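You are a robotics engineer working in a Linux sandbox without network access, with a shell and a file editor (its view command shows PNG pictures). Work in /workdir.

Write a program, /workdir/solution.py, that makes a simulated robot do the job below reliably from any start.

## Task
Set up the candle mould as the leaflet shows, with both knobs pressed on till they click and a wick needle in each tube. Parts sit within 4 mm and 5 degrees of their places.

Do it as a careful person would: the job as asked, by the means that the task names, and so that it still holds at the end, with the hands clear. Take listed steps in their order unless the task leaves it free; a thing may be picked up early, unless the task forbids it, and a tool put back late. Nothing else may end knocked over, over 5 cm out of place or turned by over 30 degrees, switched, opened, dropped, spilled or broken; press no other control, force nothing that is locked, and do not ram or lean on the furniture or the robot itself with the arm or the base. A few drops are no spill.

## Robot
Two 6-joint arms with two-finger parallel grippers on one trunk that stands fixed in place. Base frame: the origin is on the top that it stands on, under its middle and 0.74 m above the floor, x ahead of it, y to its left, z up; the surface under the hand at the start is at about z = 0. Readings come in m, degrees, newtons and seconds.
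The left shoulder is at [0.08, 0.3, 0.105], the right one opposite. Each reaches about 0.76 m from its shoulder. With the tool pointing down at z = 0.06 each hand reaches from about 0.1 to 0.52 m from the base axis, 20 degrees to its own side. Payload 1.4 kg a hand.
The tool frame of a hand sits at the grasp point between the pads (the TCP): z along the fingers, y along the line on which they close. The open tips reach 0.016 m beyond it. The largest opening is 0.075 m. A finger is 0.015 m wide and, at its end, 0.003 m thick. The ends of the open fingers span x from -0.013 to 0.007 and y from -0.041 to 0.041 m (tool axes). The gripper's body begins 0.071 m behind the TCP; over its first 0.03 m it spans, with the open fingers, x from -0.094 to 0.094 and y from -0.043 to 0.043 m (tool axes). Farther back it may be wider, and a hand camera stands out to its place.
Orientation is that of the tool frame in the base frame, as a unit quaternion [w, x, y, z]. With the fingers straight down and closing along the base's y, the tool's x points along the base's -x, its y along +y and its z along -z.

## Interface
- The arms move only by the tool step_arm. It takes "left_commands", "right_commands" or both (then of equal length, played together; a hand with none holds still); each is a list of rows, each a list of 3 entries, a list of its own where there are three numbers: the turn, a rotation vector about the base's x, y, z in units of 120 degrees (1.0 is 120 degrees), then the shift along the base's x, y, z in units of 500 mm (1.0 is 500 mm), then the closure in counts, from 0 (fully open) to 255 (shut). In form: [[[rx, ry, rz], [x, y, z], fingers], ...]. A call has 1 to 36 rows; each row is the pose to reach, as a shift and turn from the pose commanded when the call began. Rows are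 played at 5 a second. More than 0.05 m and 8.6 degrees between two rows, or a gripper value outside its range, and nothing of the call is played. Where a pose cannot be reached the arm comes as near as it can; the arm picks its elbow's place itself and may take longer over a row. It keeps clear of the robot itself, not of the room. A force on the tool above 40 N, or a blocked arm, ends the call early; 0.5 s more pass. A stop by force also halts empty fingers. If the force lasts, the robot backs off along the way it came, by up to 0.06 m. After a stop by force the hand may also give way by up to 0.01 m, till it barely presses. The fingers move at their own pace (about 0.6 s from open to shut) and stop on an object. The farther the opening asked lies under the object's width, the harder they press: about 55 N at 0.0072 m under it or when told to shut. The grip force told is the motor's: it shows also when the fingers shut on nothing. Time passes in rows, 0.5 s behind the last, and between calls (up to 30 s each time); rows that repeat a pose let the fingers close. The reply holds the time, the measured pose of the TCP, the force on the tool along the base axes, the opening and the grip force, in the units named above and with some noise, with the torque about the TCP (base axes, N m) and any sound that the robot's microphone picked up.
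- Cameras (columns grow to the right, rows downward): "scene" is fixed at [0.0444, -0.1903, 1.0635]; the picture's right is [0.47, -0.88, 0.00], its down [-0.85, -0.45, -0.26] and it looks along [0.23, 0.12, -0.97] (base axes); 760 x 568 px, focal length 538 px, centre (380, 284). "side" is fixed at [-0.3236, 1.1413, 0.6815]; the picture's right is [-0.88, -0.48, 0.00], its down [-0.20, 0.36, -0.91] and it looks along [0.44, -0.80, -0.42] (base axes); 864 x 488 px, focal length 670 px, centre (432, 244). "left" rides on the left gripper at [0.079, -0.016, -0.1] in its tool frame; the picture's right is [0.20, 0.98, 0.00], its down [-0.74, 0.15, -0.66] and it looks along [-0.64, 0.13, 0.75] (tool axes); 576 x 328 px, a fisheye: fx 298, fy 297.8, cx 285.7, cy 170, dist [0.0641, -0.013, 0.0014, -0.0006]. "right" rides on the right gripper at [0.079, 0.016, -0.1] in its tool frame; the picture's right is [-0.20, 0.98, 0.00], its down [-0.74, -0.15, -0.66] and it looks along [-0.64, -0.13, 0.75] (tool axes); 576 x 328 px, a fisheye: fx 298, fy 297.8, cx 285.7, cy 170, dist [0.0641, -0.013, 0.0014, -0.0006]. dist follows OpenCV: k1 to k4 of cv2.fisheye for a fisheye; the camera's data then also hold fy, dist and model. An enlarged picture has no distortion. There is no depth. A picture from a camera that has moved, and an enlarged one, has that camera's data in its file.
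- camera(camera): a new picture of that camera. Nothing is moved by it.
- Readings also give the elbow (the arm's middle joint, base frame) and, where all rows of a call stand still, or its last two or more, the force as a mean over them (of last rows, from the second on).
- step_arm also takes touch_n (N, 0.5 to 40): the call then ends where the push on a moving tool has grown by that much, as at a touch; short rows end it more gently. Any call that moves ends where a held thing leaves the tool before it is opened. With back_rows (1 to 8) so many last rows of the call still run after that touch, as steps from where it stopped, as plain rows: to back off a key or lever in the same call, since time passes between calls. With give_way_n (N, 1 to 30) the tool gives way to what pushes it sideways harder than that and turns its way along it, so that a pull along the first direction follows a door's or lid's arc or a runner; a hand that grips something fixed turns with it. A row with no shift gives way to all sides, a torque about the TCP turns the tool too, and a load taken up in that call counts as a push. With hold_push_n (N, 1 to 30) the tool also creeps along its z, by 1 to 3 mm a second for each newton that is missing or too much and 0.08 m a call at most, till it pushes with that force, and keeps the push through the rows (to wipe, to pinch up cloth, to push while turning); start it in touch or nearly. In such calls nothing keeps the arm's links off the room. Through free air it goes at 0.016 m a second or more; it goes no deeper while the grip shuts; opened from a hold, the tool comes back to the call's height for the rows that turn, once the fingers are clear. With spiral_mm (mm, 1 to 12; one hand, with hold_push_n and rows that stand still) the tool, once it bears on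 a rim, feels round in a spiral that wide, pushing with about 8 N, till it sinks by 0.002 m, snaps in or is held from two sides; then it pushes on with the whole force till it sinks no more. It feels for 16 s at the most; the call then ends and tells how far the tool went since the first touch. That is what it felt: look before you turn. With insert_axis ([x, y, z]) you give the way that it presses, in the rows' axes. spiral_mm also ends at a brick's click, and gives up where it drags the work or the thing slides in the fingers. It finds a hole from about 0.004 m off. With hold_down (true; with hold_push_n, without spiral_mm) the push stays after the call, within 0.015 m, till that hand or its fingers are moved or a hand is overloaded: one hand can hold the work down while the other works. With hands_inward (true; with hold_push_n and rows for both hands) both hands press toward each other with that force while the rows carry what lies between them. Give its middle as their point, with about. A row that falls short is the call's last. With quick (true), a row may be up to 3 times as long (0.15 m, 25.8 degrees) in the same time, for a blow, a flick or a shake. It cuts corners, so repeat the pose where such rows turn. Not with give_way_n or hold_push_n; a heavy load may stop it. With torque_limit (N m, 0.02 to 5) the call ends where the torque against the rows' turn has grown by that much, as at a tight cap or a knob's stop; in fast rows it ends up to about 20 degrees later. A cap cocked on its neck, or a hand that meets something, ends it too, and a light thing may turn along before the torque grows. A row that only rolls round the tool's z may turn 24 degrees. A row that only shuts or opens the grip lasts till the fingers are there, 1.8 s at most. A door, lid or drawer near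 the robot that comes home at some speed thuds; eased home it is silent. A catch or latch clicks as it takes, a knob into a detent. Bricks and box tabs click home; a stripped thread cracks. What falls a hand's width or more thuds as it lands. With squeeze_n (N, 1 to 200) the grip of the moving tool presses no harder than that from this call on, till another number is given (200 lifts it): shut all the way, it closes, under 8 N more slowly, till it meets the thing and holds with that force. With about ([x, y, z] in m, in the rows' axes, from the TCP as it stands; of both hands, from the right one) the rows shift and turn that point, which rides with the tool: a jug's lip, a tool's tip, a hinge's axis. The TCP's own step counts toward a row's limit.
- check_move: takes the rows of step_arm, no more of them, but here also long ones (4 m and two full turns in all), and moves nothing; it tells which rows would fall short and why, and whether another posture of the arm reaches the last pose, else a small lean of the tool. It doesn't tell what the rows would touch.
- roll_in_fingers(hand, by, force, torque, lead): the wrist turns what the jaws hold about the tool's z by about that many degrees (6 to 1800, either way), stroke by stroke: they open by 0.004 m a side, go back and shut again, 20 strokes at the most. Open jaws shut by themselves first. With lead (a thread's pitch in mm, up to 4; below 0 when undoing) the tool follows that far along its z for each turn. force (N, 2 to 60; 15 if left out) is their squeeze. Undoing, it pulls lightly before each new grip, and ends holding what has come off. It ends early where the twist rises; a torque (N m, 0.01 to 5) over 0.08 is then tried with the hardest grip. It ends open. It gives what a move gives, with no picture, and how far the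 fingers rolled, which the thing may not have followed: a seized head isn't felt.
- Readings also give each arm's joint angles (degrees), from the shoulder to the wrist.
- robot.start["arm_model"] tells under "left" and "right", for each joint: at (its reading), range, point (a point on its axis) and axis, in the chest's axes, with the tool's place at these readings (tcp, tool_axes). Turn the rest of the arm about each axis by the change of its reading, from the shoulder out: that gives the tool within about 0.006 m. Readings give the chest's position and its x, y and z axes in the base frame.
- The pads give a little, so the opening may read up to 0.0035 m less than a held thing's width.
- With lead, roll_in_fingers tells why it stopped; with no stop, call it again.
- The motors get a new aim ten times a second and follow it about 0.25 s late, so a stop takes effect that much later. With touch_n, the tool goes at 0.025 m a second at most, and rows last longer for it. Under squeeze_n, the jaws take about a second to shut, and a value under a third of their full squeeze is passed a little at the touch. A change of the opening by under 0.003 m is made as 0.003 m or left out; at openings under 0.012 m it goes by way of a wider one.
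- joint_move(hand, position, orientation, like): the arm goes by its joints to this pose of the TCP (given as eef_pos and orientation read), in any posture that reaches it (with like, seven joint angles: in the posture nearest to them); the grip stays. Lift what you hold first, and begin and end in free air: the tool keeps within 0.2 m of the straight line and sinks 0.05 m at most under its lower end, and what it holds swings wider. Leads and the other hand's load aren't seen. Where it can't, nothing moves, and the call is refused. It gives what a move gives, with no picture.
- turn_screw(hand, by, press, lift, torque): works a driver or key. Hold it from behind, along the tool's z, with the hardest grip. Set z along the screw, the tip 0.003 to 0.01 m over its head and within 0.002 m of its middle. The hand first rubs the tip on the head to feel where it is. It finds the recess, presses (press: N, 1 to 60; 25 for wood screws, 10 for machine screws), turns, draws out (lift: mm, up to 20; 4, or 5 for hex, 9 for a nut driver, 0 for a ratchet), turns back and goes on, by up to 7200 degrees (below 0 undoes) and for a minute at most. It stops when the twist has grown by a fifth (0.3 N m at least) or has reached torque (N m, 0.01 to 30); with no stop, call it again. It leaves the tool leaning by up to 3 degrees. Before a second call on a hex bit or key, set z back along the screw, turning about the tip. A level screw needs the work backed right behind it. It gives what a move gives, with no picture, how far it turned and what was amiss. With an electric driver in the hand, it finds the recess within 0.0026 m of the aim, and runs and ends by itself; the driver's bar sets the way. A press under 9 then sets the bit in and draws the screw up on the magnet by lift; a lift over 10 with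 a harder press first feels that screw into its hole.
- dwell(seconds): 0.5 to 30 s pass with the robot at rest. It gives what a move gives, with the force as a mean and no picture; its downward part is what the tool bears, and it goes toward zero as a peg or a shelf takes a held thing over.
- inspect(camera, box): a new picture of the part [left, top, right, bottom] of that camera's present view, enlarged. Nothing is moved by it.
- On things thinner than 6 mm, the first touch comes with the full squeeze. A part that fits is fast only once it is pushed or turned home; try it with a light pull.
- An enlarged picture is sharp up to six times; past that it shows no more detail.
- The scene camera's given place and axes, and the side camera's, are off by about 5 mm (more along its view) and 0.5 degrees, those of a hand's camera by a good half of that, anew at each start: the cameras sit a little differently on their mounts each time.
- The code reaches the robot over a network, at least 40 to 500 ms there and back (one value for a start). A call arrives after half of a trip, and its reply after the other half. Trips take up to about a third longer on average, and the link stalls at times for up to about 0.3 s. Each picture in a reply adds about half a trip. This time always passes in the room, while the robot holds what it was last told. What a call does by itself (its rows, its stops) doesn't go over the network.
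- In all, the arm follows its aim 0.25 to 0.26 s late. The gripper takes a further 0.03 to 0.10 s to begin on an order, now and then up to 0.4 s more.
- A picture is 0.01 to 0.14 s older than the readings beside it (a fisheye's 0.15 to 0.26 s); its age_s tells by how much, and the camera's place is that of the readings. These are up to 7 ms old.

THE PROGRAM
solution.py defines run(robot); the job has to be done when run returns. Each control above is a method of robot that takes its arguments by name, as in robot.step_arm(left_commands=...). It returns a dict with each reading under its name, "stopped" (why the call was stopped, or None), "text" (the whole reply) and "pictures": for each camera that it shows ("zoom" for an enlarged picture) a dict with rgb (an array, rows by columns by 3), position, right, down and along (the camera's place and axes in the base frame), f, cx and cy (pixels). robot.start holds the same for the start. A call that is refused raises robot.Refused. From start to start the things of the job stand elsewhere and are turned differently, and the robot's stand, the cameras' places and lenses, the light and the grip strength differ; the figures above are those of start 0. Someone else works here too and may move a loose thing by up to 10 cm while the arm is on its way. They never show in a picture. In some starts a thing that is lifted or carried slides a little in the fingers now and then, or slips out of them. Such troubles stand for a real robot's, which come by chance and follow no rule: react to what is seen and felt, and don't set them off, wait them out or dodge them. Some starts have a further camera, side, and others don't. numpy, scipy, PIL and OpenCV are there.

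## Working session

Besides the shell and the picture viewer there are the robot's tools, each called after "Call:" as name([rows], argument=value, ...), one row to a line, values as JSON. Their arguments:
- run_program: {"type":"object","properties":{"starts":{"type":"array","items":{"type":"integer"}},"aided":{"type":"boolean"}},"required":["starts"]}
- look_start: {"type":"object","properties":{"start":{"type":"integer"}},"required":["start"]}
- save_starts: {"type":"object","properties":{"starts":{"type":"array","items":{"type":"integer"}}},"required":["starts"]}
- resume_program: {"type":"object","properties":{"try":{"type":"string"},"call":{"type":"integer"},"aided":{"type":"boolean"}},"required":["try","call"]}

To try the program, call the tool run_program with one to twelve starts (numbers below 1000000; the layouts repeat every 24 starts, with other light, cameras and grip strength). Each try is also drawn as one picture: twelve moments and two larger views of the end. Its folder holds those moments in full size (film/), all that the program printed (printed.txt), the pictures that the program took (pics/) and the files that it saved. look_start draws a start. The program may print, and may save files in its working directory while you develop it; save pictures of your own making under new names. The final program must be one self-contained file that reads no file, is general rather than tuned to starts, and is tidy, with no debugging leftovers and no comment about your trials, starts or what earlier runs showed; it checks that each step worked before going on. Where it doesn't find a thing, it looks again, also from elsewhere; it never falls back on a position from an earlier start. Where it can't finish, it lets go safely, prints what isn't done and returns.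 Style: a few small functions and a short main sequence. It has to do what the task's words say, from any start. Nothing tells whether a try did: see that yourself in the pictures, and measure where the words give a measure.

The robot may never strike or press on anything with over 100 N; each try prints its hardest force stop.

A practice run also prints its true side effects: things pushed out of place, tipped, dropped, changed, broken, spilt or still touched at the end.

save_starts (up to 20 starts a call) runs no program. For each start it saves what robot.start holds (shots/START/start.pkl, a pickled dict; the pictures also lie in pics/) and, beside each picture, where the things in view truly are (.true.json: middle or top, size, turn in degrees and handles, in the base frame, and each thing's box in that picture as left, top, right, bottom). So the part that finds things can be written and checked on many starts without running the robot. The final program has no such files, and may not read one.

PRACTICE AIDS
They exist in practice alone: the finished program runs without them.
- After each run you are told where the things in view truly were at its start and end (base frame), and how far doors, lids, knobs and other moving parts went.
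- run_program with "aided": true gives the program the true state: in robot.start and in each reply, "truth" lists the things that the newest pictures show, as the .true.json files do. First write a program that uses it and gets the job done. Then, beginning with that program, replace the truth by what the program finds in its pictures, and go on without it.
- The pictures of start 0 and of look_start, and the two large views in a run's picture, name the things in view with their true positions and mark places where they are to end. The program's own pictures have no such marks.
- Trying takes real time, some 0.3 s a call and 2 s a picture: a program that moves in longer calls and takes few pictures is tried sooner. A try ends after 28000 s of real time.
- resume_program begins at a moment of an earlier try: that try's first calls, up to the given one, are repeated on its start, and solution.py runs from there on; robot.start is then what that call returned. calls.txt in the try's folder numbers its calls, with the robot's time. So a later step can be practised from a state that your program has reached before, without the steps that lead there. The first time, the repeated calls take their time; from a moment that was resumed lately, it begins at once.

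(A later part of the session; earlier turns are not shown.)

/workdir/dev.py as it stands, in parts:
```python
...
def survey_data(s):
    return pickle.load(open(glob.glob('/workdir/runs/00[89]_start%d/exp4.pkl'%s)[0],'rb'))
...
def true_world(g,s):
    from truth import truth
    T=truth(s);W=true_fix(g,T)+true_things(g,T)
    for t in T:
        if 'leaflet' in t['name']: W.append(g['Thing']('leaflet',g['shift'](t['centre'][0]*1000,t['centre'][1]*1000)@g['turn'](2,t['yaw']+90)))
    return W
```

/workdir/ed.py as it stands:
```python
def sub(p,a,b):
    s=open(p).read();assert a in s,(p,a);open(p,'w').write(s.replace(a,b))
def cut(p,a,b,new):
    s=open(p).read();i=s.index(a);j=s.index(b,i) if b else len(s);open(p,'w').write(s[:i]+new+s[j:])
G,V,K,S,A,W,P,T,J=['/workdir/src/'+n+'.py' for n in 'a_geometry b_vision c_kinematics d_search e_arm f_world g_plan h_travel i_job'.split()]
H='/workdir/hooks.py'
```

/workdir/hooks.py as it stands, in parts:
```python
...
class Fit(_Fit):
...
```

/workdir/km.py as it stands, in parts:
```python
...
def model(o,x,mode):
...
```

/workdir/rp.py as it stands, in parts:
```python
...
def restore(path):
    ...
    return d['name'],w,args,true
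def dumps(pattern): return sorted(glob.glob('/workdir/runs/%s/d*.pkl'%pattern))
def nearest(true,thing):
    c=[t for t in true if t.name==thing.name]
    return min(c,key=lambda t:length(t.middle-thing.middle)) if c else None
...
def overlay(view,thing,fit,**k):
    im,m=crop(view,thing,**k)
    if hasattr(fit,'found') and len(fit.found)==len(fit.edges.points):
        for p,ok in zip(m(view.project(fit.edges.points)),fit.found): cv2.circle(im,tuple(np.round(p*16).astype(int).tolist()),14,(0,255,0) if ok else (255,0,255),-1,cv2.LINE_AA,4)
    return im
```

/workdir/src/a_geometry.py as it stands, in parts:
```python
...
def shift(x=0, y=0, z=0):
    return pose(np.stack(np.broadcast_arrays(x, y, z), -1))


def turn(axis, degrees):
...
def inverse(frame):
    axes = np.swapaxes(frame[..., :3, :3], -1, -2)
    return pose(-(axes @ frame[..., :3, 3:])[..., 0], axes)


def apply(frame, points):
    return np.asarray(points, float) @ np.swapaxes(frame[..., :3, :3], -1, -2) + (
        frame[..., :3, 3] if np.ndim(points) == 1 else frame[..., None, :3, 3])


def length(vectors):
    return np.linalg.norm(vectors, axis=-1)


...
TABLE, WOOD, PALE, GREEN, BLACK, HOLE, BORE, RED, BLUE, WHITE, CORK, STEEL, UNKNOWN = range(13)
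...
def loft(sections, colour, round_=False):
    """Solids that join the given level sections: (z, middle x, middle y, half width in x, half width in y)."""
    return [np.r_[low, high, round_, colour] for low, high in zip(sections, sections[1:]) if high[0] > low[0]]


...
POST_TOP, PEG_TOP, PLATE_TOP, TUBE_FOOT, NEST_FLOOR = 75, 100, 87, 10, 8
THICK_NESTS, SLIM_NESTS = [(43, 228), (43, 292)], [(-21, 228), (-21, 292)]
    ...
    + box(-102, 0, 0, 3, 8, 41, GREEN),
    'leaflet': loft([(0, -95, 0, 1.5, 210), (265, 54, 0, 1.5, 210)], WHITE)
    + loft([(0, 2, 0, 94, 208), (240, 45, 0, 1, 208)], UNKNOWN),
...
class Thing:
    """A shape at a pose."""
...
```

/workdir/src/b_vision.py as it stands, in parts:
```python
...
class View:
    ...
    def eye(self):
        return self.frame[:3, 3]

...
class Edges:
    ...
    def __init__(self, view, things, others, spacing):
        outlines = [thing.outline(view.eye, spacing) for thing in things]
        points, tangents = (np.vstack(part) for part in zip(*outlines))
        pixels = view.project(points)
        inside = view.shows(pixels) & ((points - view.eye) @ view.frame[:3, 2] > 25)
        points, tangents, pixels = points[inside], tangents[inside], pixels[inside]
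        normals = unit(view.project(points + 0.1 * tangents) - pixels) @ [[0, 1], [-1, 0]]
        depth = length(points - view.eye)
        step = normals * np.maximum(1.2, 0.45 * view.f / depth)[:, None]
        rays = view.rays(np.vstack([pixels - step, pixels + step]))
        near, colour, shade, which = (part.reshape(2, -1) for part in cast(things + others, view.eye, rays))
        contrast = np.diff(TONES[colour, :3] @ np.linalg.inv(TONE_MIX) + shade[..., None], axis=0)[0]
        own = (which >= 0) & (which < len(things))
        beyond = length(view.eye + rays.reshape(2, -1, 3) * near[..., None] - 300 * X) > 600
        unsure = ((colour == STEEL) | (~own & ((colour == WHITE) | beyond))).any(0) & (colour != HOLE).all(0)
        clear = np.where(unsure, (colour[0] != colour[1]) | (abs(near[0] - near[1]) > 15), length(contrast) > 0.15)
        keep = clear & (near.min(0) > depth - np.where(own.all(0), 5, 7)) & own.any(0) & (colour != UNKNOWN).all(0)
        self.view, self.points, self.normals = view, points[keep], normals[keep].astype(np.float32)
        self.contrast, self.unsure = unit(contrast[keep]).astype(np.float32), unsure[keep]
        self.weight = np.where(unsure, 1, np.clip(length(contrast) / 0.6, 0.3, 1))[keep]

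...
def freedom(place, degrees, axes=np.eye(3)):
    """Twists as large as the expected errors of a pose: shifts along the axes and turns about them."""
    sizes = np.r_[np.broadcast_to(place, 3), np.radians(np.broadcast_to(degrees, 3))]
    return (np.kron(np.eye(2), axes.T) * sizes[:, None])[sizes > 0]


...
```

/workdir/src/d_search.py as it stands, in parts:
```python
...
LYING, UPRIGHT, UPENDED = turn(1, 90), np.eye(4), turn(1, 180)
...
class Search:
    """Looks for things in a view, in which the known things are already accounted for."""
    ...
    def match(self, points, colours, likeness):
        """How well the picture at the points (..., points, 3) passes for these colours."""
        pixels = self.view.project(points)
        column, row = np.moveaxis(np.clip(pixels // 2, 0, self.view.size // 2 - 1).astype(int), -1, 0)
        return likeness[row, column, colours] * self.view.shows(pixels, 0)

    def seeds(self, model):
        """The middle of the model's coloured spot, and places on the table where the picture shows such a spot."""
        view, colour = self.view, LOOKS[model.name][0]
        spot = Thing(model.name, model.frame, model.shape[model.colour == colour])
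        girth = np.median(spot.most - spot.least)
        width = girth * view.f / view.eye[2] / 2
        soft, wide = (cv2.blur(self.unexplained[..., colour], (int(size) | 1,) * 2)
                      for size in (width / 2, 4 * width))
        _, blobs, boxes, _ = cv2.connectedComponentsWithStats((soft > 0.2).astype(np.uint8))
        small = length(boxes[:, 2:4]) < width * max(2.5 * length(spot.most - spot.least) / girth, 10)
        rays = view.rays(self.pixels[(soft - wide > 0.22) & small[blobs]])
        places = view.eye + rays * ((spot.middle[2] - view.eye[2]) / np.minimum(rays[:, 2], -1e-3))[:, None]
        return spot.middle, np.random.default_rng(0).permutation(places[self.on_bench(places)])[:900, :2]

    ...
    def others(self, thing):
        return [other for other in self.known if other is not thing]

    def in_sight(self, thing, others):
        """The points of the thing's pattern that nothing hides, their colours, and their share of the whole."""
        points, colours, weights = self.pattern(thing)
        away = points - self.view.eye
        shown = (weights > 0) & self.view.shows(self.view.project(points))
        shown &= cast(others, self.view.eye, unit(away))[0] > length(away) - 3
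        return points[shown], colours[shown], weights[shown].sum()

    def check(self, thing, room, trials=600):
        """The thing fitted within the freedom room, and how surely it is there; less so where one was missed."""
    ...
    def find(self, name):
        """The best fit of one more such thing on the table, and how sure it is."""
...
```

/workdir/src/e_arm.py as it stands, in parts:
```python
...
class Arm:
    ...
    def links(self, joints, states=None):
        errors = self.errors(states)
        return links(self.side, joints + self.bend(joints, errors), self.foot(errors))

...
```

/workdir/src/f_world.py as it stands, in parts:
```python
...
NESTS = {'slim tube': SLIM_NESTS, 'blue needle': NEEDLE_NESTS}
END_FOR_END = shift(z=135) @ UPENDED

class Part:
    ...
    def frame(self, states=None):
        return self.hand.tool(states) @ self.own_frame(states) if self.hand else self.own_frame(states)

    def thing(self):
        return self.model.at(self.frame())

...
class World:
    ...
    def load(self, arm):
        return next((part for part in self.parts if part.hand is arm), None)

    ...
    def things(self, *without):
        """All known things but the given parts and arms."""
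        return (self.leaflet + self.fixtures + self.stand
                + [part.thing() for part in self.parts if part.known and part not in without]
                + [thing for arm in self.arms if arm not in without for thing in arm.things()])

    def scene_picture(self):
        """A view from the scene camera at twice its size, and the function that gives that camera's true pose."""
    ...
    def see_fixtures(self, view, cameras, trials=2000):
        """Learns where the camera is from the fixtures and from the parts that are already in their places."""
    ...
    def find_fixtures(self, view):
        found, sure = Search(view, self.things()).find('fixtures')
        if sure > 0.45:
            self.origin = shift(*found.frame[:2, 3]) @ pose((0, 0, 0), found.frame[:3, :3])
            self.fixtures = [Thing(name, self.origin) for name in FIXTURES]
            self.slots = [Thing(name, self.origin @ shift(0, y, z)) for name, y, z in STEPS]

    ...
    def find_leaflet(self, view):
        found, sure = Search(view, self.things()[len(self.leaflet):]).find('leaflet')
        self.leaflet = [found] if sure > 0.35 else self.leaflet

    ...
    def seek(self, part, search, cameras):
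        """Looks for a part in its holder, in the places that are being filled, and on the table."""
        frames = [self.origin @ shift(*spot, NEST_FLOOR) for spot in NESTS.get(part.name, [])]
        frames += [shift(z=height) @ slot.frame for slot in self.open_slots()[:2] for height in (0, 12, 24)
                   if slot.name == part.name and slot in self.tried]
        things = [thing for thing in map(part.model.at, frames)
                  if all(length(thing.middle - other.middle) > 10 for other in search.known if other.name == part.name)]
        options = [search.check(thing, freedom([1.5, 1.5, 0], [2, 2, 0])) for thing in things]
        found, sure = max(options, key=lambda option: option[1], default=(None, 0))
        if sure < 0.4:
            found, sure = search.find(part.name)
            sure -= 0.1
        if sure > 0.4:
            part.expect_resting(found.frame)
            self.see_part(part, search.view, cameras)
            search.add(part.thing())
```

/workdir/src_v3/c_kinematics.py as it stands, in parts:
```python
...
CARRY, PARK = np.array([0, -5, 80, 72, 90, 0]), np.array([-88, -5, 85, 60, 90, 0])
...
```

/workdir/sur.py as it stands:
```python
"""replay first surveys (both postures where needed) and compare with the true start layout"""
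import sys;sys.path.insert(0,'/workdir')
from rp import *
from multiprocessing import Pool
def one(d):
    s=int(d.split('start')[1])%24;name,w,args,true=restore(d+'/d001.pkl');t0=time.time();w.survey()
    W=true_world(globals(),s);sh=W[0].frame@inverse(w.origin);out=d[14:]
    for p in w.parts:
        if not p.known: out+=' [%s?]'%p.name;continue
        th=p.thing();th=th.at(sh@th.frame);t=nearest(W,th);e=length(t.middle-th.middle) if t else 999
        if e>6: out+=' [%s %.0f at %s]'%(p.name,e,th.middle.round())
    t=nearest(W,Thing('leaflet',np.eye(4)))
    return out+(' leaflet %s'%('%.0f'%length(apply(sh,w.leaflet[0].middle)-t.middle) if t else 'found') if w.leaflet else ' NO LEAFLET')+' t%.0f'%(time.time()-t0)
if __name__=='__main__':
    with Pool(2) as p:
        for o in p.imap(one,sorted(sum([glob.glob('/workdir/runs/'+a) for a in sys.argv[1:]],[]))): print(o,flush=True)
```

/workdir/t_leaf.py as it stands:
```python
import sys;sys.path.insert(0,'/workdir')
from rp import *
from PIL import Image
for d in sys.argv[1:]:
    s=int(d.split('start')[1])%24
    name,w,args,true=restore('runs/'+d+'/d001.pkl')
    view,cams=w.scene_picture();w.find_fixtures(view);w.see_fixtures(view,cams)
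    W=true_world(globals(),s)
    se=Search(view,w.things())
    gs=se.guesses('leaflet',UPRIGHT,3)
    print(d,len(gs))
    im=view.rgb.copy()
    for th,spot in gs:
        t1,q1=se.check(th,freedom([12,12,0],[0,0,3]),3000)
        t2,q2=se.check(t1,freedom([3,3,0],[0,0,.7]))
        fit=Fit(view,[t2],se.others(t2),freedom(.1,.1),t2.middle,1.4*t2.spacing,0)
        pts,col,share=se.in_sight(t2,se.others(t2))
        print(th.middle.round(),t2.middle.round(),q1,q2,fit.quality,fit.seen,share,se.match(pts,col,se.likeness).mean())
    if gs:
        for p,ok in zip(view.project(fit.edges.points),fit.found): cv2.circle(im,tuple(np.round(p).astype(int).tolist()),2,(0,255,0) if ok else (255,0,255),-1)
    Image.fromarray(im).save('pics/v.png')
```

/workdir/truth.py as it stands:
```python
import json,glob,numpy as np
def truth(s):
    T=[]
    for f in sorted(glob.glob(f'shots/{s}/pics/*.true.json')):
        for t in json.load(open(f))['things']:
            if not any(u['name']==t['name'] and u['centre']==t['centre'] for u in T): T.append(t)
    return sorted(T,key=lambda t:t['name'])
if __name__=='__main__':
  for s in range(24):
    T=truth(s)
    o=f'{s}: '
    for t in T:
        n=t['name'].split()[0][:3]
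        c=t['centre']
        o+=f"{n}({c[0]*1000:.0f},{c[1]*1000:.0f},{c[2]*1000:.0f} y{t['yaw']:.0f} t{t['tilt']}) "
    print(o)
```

View /workdir/pics/v.png

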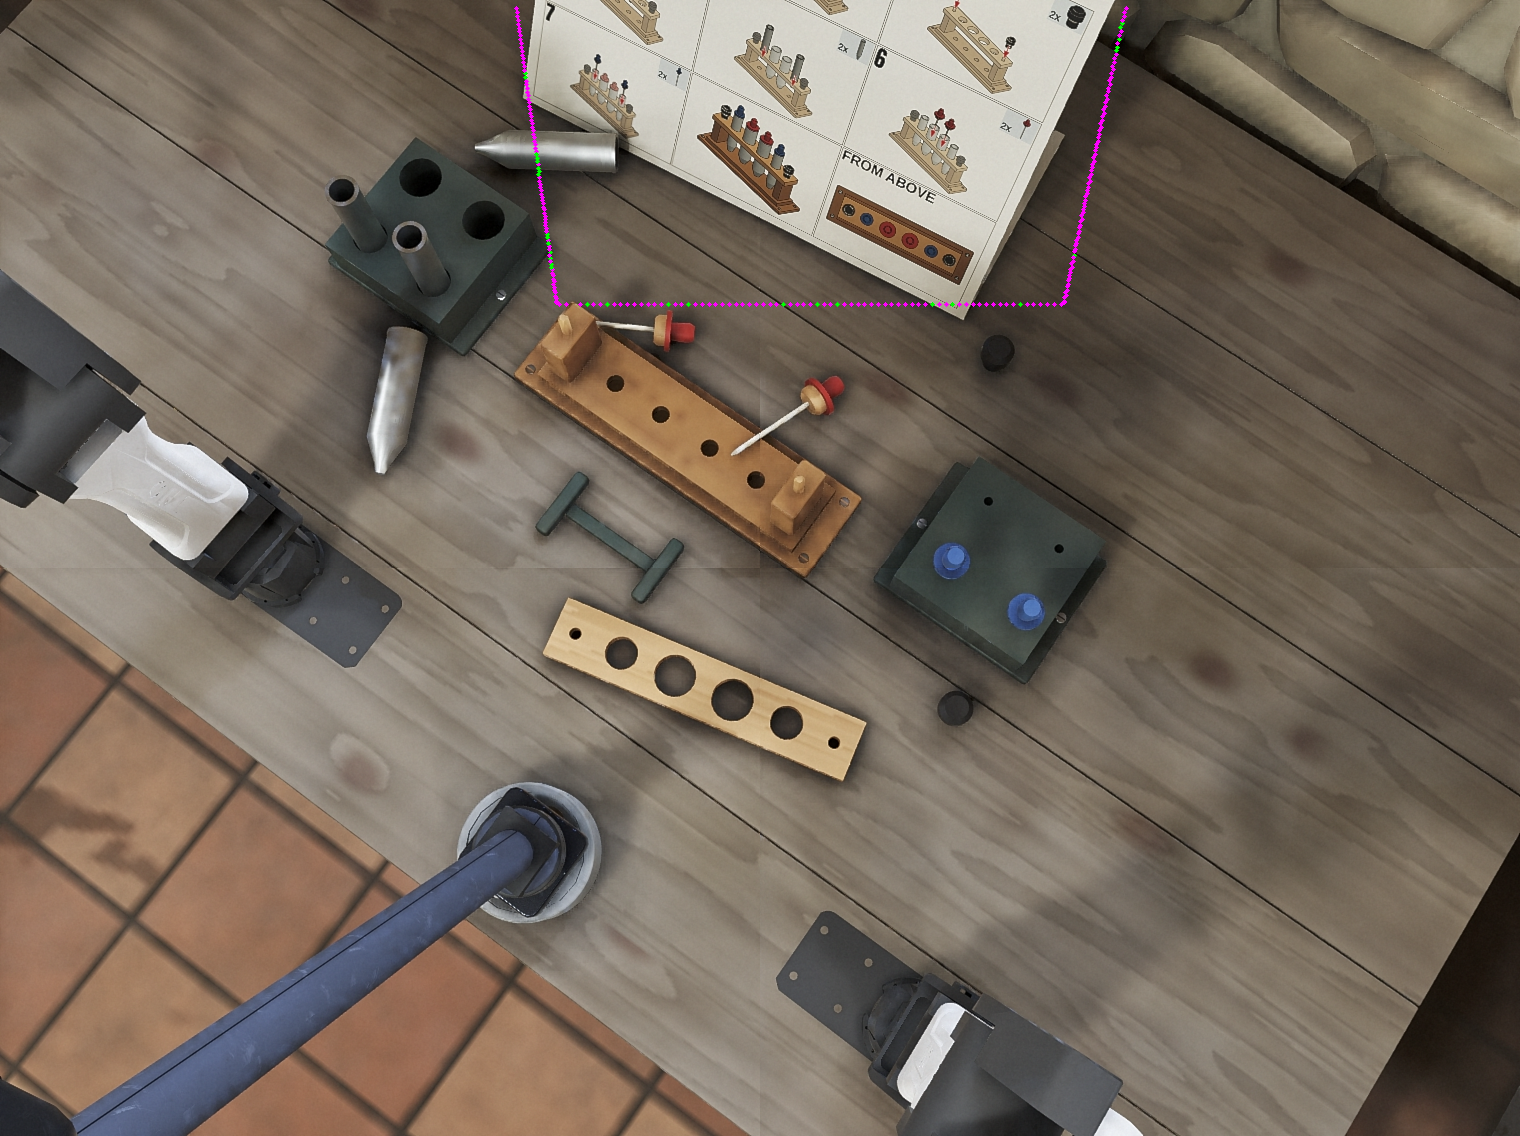

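```bash
cd /workdir && python - <<'E'
from truth import truth
for s in range(24):
    for t in truth(s):
        if 'leaflet' in t['name']: print(s,t['centre'],t['yaw'],t['size'])
E
diff <(grep -n "leaflet'" src_v3/a_geometry.py -A1) <(grep -n "leaflet'" src/a_geometry.py -A1)
```

```text
0 [0.562, 0.001, 0.133] -82.0 [0.42, 0.193, 0.265]
1 [0.588, -0.234, 0.133] -80.0 [0.42, 0.193, 0.265]
2 [0.599, 0.008, 0.133] -101.0 [0.42, 0.193, 0.265]
3 [0.633, 0.134, 0.133] -90.0 [0.42, 0.193, 0.265]
4 [0.61, 0.229, 0.133] -102.0 [0.42, 0.193, 0.265]
5 [0.618, 0.087, 0.133] -87.0 [0.42, 0.193, 0.265]
6 [0.639, -0.214, 0.133] -91.0 [0.42, 0.193, 0.265]
7 [0.633, 0.048, 0.133] -90.0 [0.42, 0.193, 0.265]
10 [0.622, 0.124, 0.133] -104.0 [0.42, 0.193, 0.265]
12 [0.61, 0.238, 0.133] -80.0 [0.42, 0.193, 0.265]
13 [0.577, 0.164, 0.133] -89.0 [0.42, 0.193, 0.265]
14 [0.63, 0.152, 0.133] -83.0 [0.42, 0.193, 0.265]
15 [0.613, 0.081, 0.133] -102.0 [0.42, 0.193, 0.265]
16 [0.614, 0.194, 0.133] -83.0 [0.42, 0.193, 0.265]
17 [0.588, 0.171, 0.133] -100.0 [0.42, 0.193, 0.265]
18 [0.628, 0.083, 0.133] -98.0 [0.42, 0.193, 0.265]
19 [0.635, 0.248, 0.133] -96.0 [0.42, 0.193, 0.265]
20 [0.625, 0.183, 0.133] -83.0 [0.42, 0.193, 0.265]
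21 [0.612, 0.27, 0.133] -93.0 [0.42, 0.193, 0.265]
2c2
< 144-    + loft([(0, 2, 0, 94, 170), (240, 45, 0, 1, 170)], UNKNOWN),
---
> 144-    + loft([(0, 2, 0, 94, 208), (240, 45, 0, 1, 208)], UNKNOWN),
```

```bash
cd /workdir && export OMP_NUM_THREADS=1 OPENBLAS_NUM_THREADS=1 && python - <<'E'
from ed import *
sub(G,"loft([(0, -95, 0, 1.5, 210), (265, 54, 0, 1.5, 210)], WHITE)","loft([(0, -95, 0, 1.5, 210), (120, -27.5, 0, 1.5, 210), (265, 54, 0, 1.5, 210)], WHITE)")
sub(S,'''        """The middle of the model's coloured spot, and places on the table where the picture shows such a spot."""''','''        """The middle of the model's coloured spot, and places on the table where the picture shows such a spot.

        Of a tall thing, whose top may be out of view, only the lower part counts.
        """''')
sub(S,"model.shape[model.colour == colour])","model.shape[(model.colour == colour) & (model.low[:, 0] < 110)])")
E
cat > t_leaf2.py <<'E'
import sys;sys.path.insert(0,'/workdir')
from rp import *
from multiprocessing import Pool
def one(d):
    s=int(d.split('start')[1])%24
    name,w,args,true=restore(d+'/d001.pkl')
    view,cams=w.scene_picture();w.find_fixtures(view);w.see_fixtures(view,cams)
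    W=true_world(globals(),s);sh=W[0].frame@inverse(w.origin)
    t0=time.time();found,sure=Search(view,w.things()).find('leaflet')
    t=nearest(W,Thing('leaflet',np.eye(4)))
    return '%s sure %.2f %s %s t%.0f'%(d[14:],sure,found and apply(sh,found.middle).round(),'err %.0f'%length(apply(sh,found.middle)-t.middle) if t and found else '',time.time()-t0)
if __name__=='__main__':
    with Pool(2) as p:
        for o in p.imap(one,sorted(sum([glob.glob('/workdir/runs/'+a) for a in sys.argv[1:]],[]))): print(o,flush=True)
E
python t_leaf2.py '02[0-5]_*'
```

```text
020_start0 sure 0.60 [562.   1. 132.] err 0 t2
020_start12 sure 0.53 [609. 240. 132.] err 2 t2
020_start2 sure 0.52 [597.   7. 132.] err 2 t2
020_start3 sure 0.81 [634. 134. 132.] err 1 t2
020_start5 sure 0.70 [619.  86. 132.] err 2 t2
020_start9 sure 0.70 [ 634. -103.  132.]  t2multiprocessing.pool.RemoteTraceback: 
"""
Traceback (most recent call last):
  File "/workdir/t_leaf2.py", line 6, in one
    name,w,args,true=restore(d+'/d001.pkl')
                     ~~~~~~~^^^^^^^^^^^^^^^
  File "/workdir/rp.py", line 13, in restore
    d=pickle.load(open(path,'rb'));S=d['state'];w=World(Fake(START,d['tape']))
                  ~~~~^^^^^^^^^^^
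FileNotFoundError: [Errno 2] No such file or directory: '/workdir/runs/021_start9/d001.pkl'
"""

The above exception was the direct cause of the following exception:

Traceback (most recent call last):
  File "/workdir/t_leaf2.py", line 14, in <module>
    for o in p.imap(one,sorted(sum([glob.glob('/workdir/runs/'+a) for a in sys.argv[1:]],[]))): print(o,flush=True)
             ~~~~~~^^^^^^^^^^^^^^^^^^^^^^^^^^^^^^^^^^^^^^^^^^^^^^^^^^^^^^^^^^^^^^^^^^^^^^^^^^^
FileNotFoundError: [Errno 2] No such file or directory: '/workdir/runs/021_start9/d001.pkl'
```

```bash
cd /workdir && export OMP_NUM_THREADS=1 OPENBLAS_NUM_THREADS=1 && python t_leaf2.py '02[2-5]_*'
```

```text
022_start10 sure 0.80 [620. 124. 132.] err 1 t2
022_start11 sure 0.60 [610. 181. 132.]  t2
022_start14 sure 0.64 [629. 150. 132.] err 2 t2
023_start0 sure 0.60 [562.   1. 132.] err 0 t2
023_start1 sure 0.85 [ 587. -235.  132.] err 1 t2
023_start10 sure 0.79 [620. 124. 132.] err 1 t2
023_start13 sure 0.62 [576. 164. 132.] err 1 t2
023_start3 sure 0.81 [634. 134. 132.] err 1 t2
023_start4 sure 0.60 [609. 229. 132.] err 1 t3
023_start6 sure 0.67 [ 640. -215.  132.] err 2 t2
023_start9 sure 0.70 [ 634. -103.  132.]  t2
024_start15 sure 0.68 [612.  79. 132.] err 2 t2
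024_start16 sure 0.83 [616. 194. 132.] err 2 t2
024_start17 sure 0.80 [588. 170. 133.] err 1 t2
024_start18 sure 0.56 [628.  83. 132.] err 0 t2
024_start19 sure 0.94 [636. 247. 132.] err 1 t2
024_start20 sure 0.62 [624. 182. 132.] err 1 t2
024_start7 sure 0.59 [631.  48. 132.] err 2 t2
024_start8 sure 0.71 [596. 253. 133.]  t2
025_start26 sure 0.73 [598.   7. 132.] err 1 t2
025_start29 sure 0.68 [620.  86. 132.] err 2 t2
025_start35 sure 0.72 [608. 177. 132.]  t2
025_start37 sure 0.80 [576. 164. 132.] err 1 t2
025_start43 sure 0.97 [636. 247. 132.] err 1 t2
025_start45 sure 0.52 [611. 269. 132.] err 1 t2
025_start46 sure 0.73 [608. 149. 132.]  t2
025_start47 sure 0.85 [634. 360. 132.]  t2
```

```bash
cd /workdir && export OMP_NUM_THREADS=1 OPENBLAS_NUM_THREADS=1 && python - <<'E'
from truth import truth
for s in range(24):
    print(s,[(t['centre'],t['tilt'],t['yaw']) for t in truth(s) if 'slim' in t['name']],[(t['centre'],t['tilt']) for t in truth(s) if 'blue' in t['name']])
E
cat > t_nest.py <<'E'
import sys;sys.path.insert(0,'/workdir')
from rp import *
d=sys.argv[1]
name,w,args,true=restore('runs/'+d+'/d001.pkl')
view,cams=w.scene_picture();w.find_fixtures(view);w.see_fixtures(view,cams);w.find_leaflet(view)
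se=Search(view,w.things());ims=[]
for spot in SLIM_NESTS:
    th=Thing('slim tube',w.origin@shift(*spot,NEST_FLOOR))
    for room in (freedom([1.5,1.5,0],[2,2,0]),freedom([2.5,2.5,1],[4,4,0])):
        t,q=se.check(th,room);fit=Fit(view,[t],se.others(t),freedom(.1,.1),t.middle,1.4*t.spacing,0)
        pts,col,share=se.in_sight(t,se.others(t))
        print(spot,q,t.middle-th.middle,t.axis,fit.quality,share,se.match(pts,col,se.likeness).mean())
        ims.append(overlay(view,t,fit))
Image.fromarray(np.hstack(ims)).save('pics/v.png')
E
python t_nest.py 025_start47
```

```text
0 [([0.308, 0.392, 0.067], 0, -90.0), ([0.308, 0.328, 0.067], 0, -90.0)] [([0.346, -0.13, 0.062], 3), ([0.346, -0.194, 0.062], 3)]
1 [([0.308, 0.192, 0.067], 0, -90.0), ([0.308, 0.128, 0.067], 0, -90.0)] [([0.346, -0.33, 0.062], 3), ([0.346, -0.394, 0.062], 3)]
2 [([0.308, 0.392, 0.067], 0, -90.0), ([0.308, 0.328, 0.067], 0, -90.0)] [([0.346, -0.13, 0.062], 3), ([0.346, -0.194, 0.062], 3)]
3 [([0.308, 0.392, 0.067], 0, -90.0), ([0.308, 0.328, 0.067], 0, -90.0)] [([0.346, -0.13, 0.062], 3), ([0.346, -0.194, 0.062], 3)]
4 [([0.308, 0.392, 0.067], 0, -90.0), ([0.308, 0.328, 0.067], 0, -90.0)] [([0.346, -0.13, 0.062], 3), ([0.346, -0.194, 0.062], 3)]
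5 [([0.308, 0.392, 0.067], 0, -90.0), ([0.308, 0.328, 0.067], 0, -90.0)] [([0.346, -0.13, 0.062], 3), ([0.346, -0.194, 0.062], 3)]
6 [([0.308, 0.092, 0.067], 0, -90.0), ([0.308, 0.028, 0.067], 0, -90.0)] [([0.346, -0.43, 0.062], 3), ([0.346, -0.494, 0.062], 3)]
7 [([0.308, 0.392, 0.067], 0, -90.0), ([0.308, 0.328, 0.067], 0, -90.0)] [([0.346, -0.13, 0.062], 3), ([0.346, -0.194, 0.062], 3)]
8 [([0.308, 0.492, 0.067], 0, -90.0), ([0.308, 0.428, 0.067], 0, -90.0)] [([0.346, -0.03, 0.062], 3), ([0.346, -0.094, 0.062], 3)]
9 [([0.308, 0.192, 0.067], 0, -90.0), ([0.308, 0.128, 0.067], 0, -90.0)] [([0.346, -0.33, 0.062], 3), ([0.346, -0.394, 0.062], 3)]
10 [([0.308, 0.492, 0.067], 0, -90.0), ([0.308, 0.428, 0.067], 0, -90.0)] [([0.346, -0.03, 0.062], 3), ([0.346, -0.094, 0.062], 3)]
11 [([0.308, 0.492, 0.067], 0, -90.0), ([0.308, 0.428, 0.067], 0, -90.0)] [([0.346, -0.03, 0.062], 3), ([0.346, -0.094, 0.062], 3)]
12 [([0.308, 0.442, 0.067], 0, -90.0), ([0.308, 0.378, 0.067], 0, -90.0)] [([0.346, -0.08, 0.062], 3), ([0.346, -0.144, 0.062], 3)]
13 [([0.258, 0.442, 0.067], 0, -90.0), ([0.258, 0.378, 0.067], 0, -90.0)] [([0.296, -0.08, 0.062], 3), ([0.296, -0.144, 0.062], 3)]
14 [([0.308, 0.392, 0.067], 0, -90.0), ([0.308, 0.328, 0.067], 0, -90.0)] [([0.346, -0.13, 0.062], 3), ([0.346, -0.194, 0.062], 3)]
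15 [([0.308, 0.342, 0.067], 0, -90.0), ([0.308, 0.278, 0.067], 0, -90.0)] [([0.346, -0.18, 0.062], 3), ([0.346, -0.244, 0.062], 3)]
16 [([0.308, 0.392, 0.067], 0, -90.0), ([0.308, 0.328, 0.067], 0, -90.0)] [([0.346, -0.13, 0.062], 3), ([0.346, -0.194, 0.062], 3)]
17 [([0.308, 0.442, 0.067], 0, -90.0), ([0.308, 0.378, 0.067], 0, -90.0)] [([0.346, -0.08, 0.062], 3), ([0.346, -0.144, 0.062], 3)]
18 [([0.308, 0.392, 0.067], 0, -90.0), ([0.308, 0.328, 0.067], 0, -90.0)] [([0.346, -0.13, 0.062], 3), ([0.346, -0.194, 0.062], 3)]
19 [([0.308, 0.492, 0.067], 0, -90.0), ([0.308, 0.428, 0.067], 0, -90.0)] [([0.346, -0.03, 0.062], 3), ([0.346, -0.094, 0.062], 3)]
20 [([0.308, 0.392, 0.067], 0, -90.0), ([0.308, 0.328, 0.067], 0, -90.0)] [([0.346, -0.13, 0.062], 3), ([0.346, -0.194, 0.062], 3)]
21 [([0.308, 0.492, 0.067], 0, -90.0), ([0.308, 0.428, 0.067], 0, -90.0)] [([0.346, -0.03, 0.062], 3), ([0.346, -0.094, 0.062], 3)]
22 [([0.308, 0.492, 0.067], 0, -90.0), ([0.308, 0.428, 0.067], 0, -90.0)] [([0.346, -0.03, 0.062], 3), ([0.346, -0.094, 0.062], 3)]
23 [([0.308, 0.592, 0.067], 0, -90.0), ([0.308, 0.528, 0.067], 0, -90.0)] [([0.346, 0.07, 0.062], 3), ([0.346, 0.006, 0.062], 3)]
(-21, 228) 0.1587024640433396 [-2.35  0.81  0.  ] [-0.07  0.03  1.  ] 0.21518987341772153 0.9162011173184358 0.44891804
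(-21, 228) 0.17305852944337868 [-2.15  0.51 -0.07] [-0.1   0.02  0.99] 0.22784810126582278 0.918918918918919 0.4304113
(-21, 292) 0.8523523807525635 [0.11 0.26 0.  ] [-0. -0.  1.] 1.0 0.8922155688622753 0.50180954
(-21, 292) 0.8199528455734253 [0.35 0.58 0.11] [-0.01 -0.01  1.  ] 1.0 0.8888888888888888 0.47688684
```

View /workdir/pics/v.png

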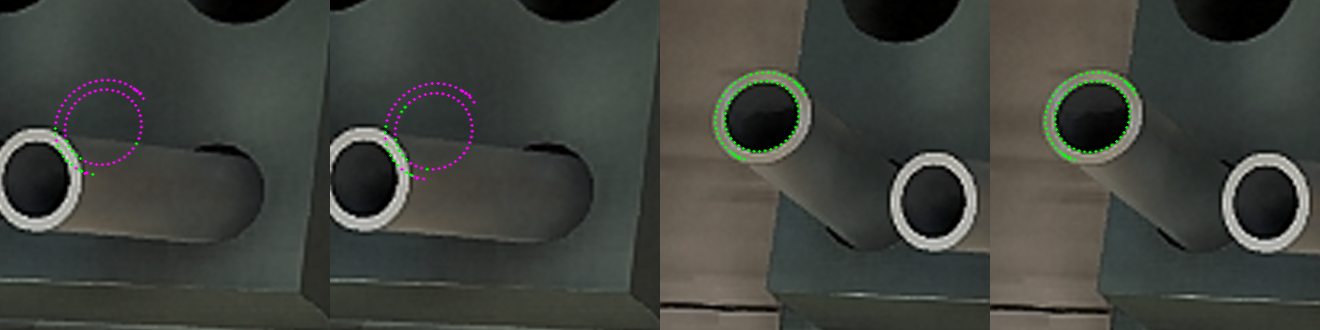

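```bash
cd /workdir && export OMP_NUM_THREADS=1 OPENBLAS_NUM_THREADS=1 && head -30 runs/025_start47/log.txt | cut -c1-200; head -12 runs/025_start47/calls.txt | cut -c1-200; ls runs/025_start47/film; python - <<'E'
from rp import *
import pickle
d=pickle.load(open('runs/025_start47/d001.pkl','rb'))
for o in d['tape']:
    print([(t['centre'],t['tilt'],t['yaw']) for t in o.get('truth') or [] if 'slim' in t['name']])
T,T0,P,LOG=survey_data(23)
print([(t['centre'],t['tilt']) for t in T if 'slim' in t['name']],[(t['centre'],t['tilt']) for t in T0 if 'slim' in t['name']])
for q in (CARRY,PARK): print(links(-1,q)[6][:3].round(2))
E
```

```text
> look_round  call 3 t4
  > survey  call 3 t4
    v1 fixtures  ok q0.71 len5171 moved [-0. -0.  0.] [-0. -0.  0.] 
    v1 part plate ok q1.00 len1313 moved [-0.  -0.   0.1] [ 0.7 -0.9  0.2] err [-3.   2.  -0.5] true [91.5 12.5 11. ] yaw -75.0 tilt 6
    v1 part thick tube ok q0.98 len336 moved [ 0.1  0.  -0.2] [-0.1 -0.1 -0.1] err [-2.7  2.2 -0.7] true [115.5 236.5  16. ] yaw 35.0 tilt 90
    v1 part thick tube ok q0.83 len170 moved [ 0.2 -0.  -0.1] [-0.1 -0.2 -0. ] err [ 167.4 -374.    -0.6] true [115.5 236.5  16. ] yaw 35.0 tilt 90
    v1 part knob ok q0.94 len134 moved [-0.  -0.1  0.1] [-0.1  0.2  0. ] err [-3.8  3.2  0.1] true [-124.5 -105.5   15. ] yaw -109.0 tilt 0
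    v1 part knob ok q0.91 len114 moved [-0.   0.   0.1] [-0.  -0.1  0. ] err [-3.8  3.   0.1] true [-180.5 -226.5   15. ] yaw -101.0 tilt 0
    v1 part slim tube ok q1.00 len163 moved [0.1 0.3 0.1] [ 0.2 -0.1 -0. ] err [-2.2  3.   0.2] true [-18.5 289.5  67. ] yaw -90.0 tilt 0
    v1 part slim tube ok q0.79 len211 moved [-0.  -0.1  0.1] [-0.1  0.  -0. ] err [ 146.6 -499.3  -52.9] true [-23.5 230.5  65. ] yaw -107.0 tilt 19
    v1 part red needle ok q0.86 len458 moved [-0.  -0.  -0.1] [-0.  0. -0.] err [-4.2  2.8 -0.2] true [-148.5 -365.5   11. ] yaw -45.0 tilt 80
    v1 part red needle ok q0.63 len446 moved [-0.4 -0.2  0.3] [-0.3  0.3 -0.3] err [-2.4  3.6  0.2] true [ 161.5 -388.5   11. ] yaw -31.0 tilt 80
    v1 part blue needle ok q0.80 len262 moved [-0.1  0.   0. ] [0.1 0.  0. ] err [-3.5  2.4  0. ] true [  19.5 -232.5   62. ] yaw -90.0 tilt 3
    v1 part blue needle ok q0.79 len265 moved [-0.1  0.   0. ] [0.1 0.  0. ] err [-3.7  2.4  0. ] true [  19.5 -296.5   62. ] yaw -90.0 tilt 3
> calibrate  left call 7 t122
  v2 fingers  ok q0.82 len286 moved [-0. -0.  0.] [-0. -0.  0.] 
  v2 fixtures  ok q0.76 len2288 moved [ 4.1 -1.5  3.2] [-1.8 -2.   2. ] 
  v3 fingers  ok q0.86 len283 moved [ 0.2 -0.1  0.5] [ 0.  -0.1  0. ] 
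  v3 fixtures  ok q0.77 len1293 moved [ 2.5  1.4 -4.5] [ 1.   0.1 -0.1] 
  v4 fingers  ok q0.85 len286 moved [-0.  -0.4  0.1] [ 0.  0. -0.] 
  v4 fixtures  ok q0.75 len1722 moved [ 1.7 -2.4 -1. ] [-0.3  0.1 -0.5] 
  v5 fingers  ok q0.82 len290 moved [ 0.   0.1 -0.2] [ 0.1  0.  -0. ] 
  v5 fixtures  ok q0.91 len735 moved [ 1.   0.4 -0.6] [0.2 0.  0.2] 
> calibrate  right call 23 t145
  v6 fingers  ok q0.80 len286 moved [ 0. -0. -0.] [ 0.  0. -0.] 
  v6 fixtures  ok q0.79 len2960 moved [ 1.7 -0.2  4.4] [ 0.6 -1.6 -3. ] 
  v7 fingers  ok q0.83 len286 moved [-0.4 -0.2  0.3] [ 0.1 -0.  -0. ] 
  v7 fixtures  ok q0.86 len774 moved [-2.2  0.8  0.5] [0.3 0.2 0.2] 
  v8 fingers  ok q0.82 len283 moved [ 0.  -0.1  0.3] [ 0. -0.  0.] 
  v8 fixtures  ok q0.75 len2470 moved [-1.1  2.1  0.1] [-0.   0.2  0.4] 
1 5.5 s step_arm
2 8.1 s step_arm
3 13.5 s step_arm
4 13.7 s inspect
5 14.2 s inspect
6 14.6 s inspect
7 15.1 s inspect
8 50.0 s step_arm
9 51.3 s dwell
10 51.5 s inspect
11 57.3 s step_arm
12 58.6 s dwell
00_0s.png
01_57s.png
02_85s.png
03_116s.png
04_151s.png
05_178s.png
06_224s.png
07_263s.png
08_328s.png
09_405s.png
10_512s.png
11_648s.png
[([0.308, 0.592, 0.067], 0, -90.0), ([0.303, 0.533, 0.065], 19, -107.0)]
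[([0.308, 0.592, 0.067], 0, -90.0), ([0.303, 0.533, 0.065], 19, -107.0)]
[([0.308, 0.592, 0.067], 0, -90.0), ([0.303, 0.533, 0.065], 19, -107.0)]
[([0.308, 0.592, 0.067], 0, -90.0), ([0.303, 0.533, 0.065], 19, -107.0)]
[([0.308, 0.592, 0.067], 0), ([0.308, 0.528, 0.067], 0)] [([0.308, 0.592, 0.067], 0), ([0.308, 0.528, 0.067], 0)]
[[ -0.84   0.     0.54 372.09]
 [  0.     1.     0.   300.  ]
 [ -0.54   0.    -0.84 263.86]]
[[ -0.03  -1.     0.02  72.17]
 [ -0.77   0.03   0.64 648.39]
 [ -0.64   0.    -0.77 257.26]]
```

```bash
cd /workdir && export OMP_NUM_THREADS=1 OPENBLAS_NUM_THREADS=1 && cp -r src src_v4 && python - <<'E'
from ed import *
sub(V,"""        step = normals * np.maximum(1.2, 0.45 * view.f / depth)[:, None]
""","""        beside = np.maximum(1.2 * depth / view.f, 0.45)
        step = normals * (beside * view.f / depth)[:, None]
""")
sub(V,"""        keep = clear & (near.min(0) > depth - np.where(own.all(0), 5, 7)) & own.any(0) & (colour != UNKNOWN).all(0)
""","""        in_front = near.min(0) > depth - np.where(own.all(0), 5, 10.5 * np.sqrt(beside))
        keep = clear & in_front & own.any(0) & (colour != UNKNOWN).all(0)
""")
sub(W,"""        frames = [self.origin @ shift(*spot, NEST_FLOOR) for spot in NESTS.get(part.name, [])]
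""","""        frames = [self.origin @ shift(*spot, NEST_FLOOR) @ lean for spot in NESTS.get(part.name, []) for lean in LEANS]
""")
sub(W,"""END_FOR_END =""","""LEANS = [UPRIGHT, *(shift(z=37) @ turn(2, np.arange(0, 360, 40)) @ turn(1, 15) @ shift(z=-37))]
END_FOR_END =""")
sub(W,"if all(length(thing.middle - other.middle) > 10 for other","if all(length(thing.middle - other.middle) > 15 for other")
E
python t_nest.py 025_start47; timeout 570 python sur.py '025_*' '024_*'
```

```text
(-21, 228) 0.16289313173875575 [-2.27  0.87  0.  ] [-0.07  0.03  1.  ] 0.20987654320987653 0.9162011173184358 0.45055372
(-21, 228) 0.1658785213907081 [-2.14  0.5  -0.07] [-0.1   0.02  0.99] 0.21686746987951808 0.918918918918919 0.4345264
(-21, 292) 0.7316354884217117 [0.07 0.35 0.  ] [-0. -0.  1.] 0.8675496688741722 0.8922155688622753 0.49986368
(-21, 292) 0.6998786651830878 [0.16 0.81 0.1 ] [-0.   -0.01  1.  ] 0.8716216216216216 0.8999999999999999 0.46976373
024_start15 leaflet 2 t28
024_start16 leaflet 2 t31
024_start17 leaflet 1 t28
024_start18 leaflet 0 t30
024_start19 leaflet 1 t31
024_start20 leaflet 1 t31
024_start7 leaflet 2 t32
024_start8 leaflet found t31
025_start26 leaflet 1 t31
025_start29 NO LEAFLET t32
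025_start35 [thick tube?] leaflet found t29
025_start37 leaflet 1 t31
025_start43 leaflet 1 t35
025_start45 leaflet 1 t34
025_start46 leaflet found t33
025_start47 [thick tube?] [slim tube 9 at [302. 535.  66.]] NO LEAFLET t33
```

```bash
cd /workdir && export OMP_NUM_THREADS=1 OPENBLAS_NUM_THREADS=1 && python t_leaf.py 025_start47 025_start29; python t_leaf2.py '025_*'
```

```text
025_start47 3
[597. 336. 132.] [605. 351. 132.] 0.16236162361623616 0.15867158671586715 0.15925925925925927 1512.0 0.9999999999999999 0.6604944
[609. 337. 132.] [643. 349. 132.] 0.12307692307692308 0.1346153846153846 0.12643678160919541 1461.6 0.8208333333333332 0.67144746
[610. 340. 132.] [623. 346. 132.] 0.12275446089083175 0.1262223435320307 0.12969025615483493 1614.8174781469777 0.8681818181818182 0.6374928
025_start29 3
[586.  88. 132.] [580.  92. 132.] 0.0946323063242822 0.09760707671002715 0.08993618124741225 1556.659378441513 0.8761061946902655 0.5658449
[580. 110. 132.] [587. 110. 132.] 0.10710020723785625 0.13832409129888415 0.14754120416023347 926.0216947495278 0.7910447761194026 0.5981508
[590.  96. 132.] [599.  95. 132.] 0.08171206225680934 0.10116731517509728 0.10116731517509728 1439.1999999999998 0.8055555555555555 0.6457903
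025_start26 sure 0.73 [598.   7. 132.] err 1 t2
025_start29 sure 0.14 [583.  95. 132.] err 36 t2
025_start35 sure 0.72 [608. 177. 132.]  t2
025_start37 sure 0.77 [576. 164. 133.] err 1 t2
025_start43 sure 0.97 [636. 247. 132.] err 1 t2
025_start45 sure 0.52 [611. 269. 132.] err 1 t2
025_start46 sure 0.75 [607. 149. 132.]  t2
025_start47 sure 0.16 [598. 353. 132.]  t2
```

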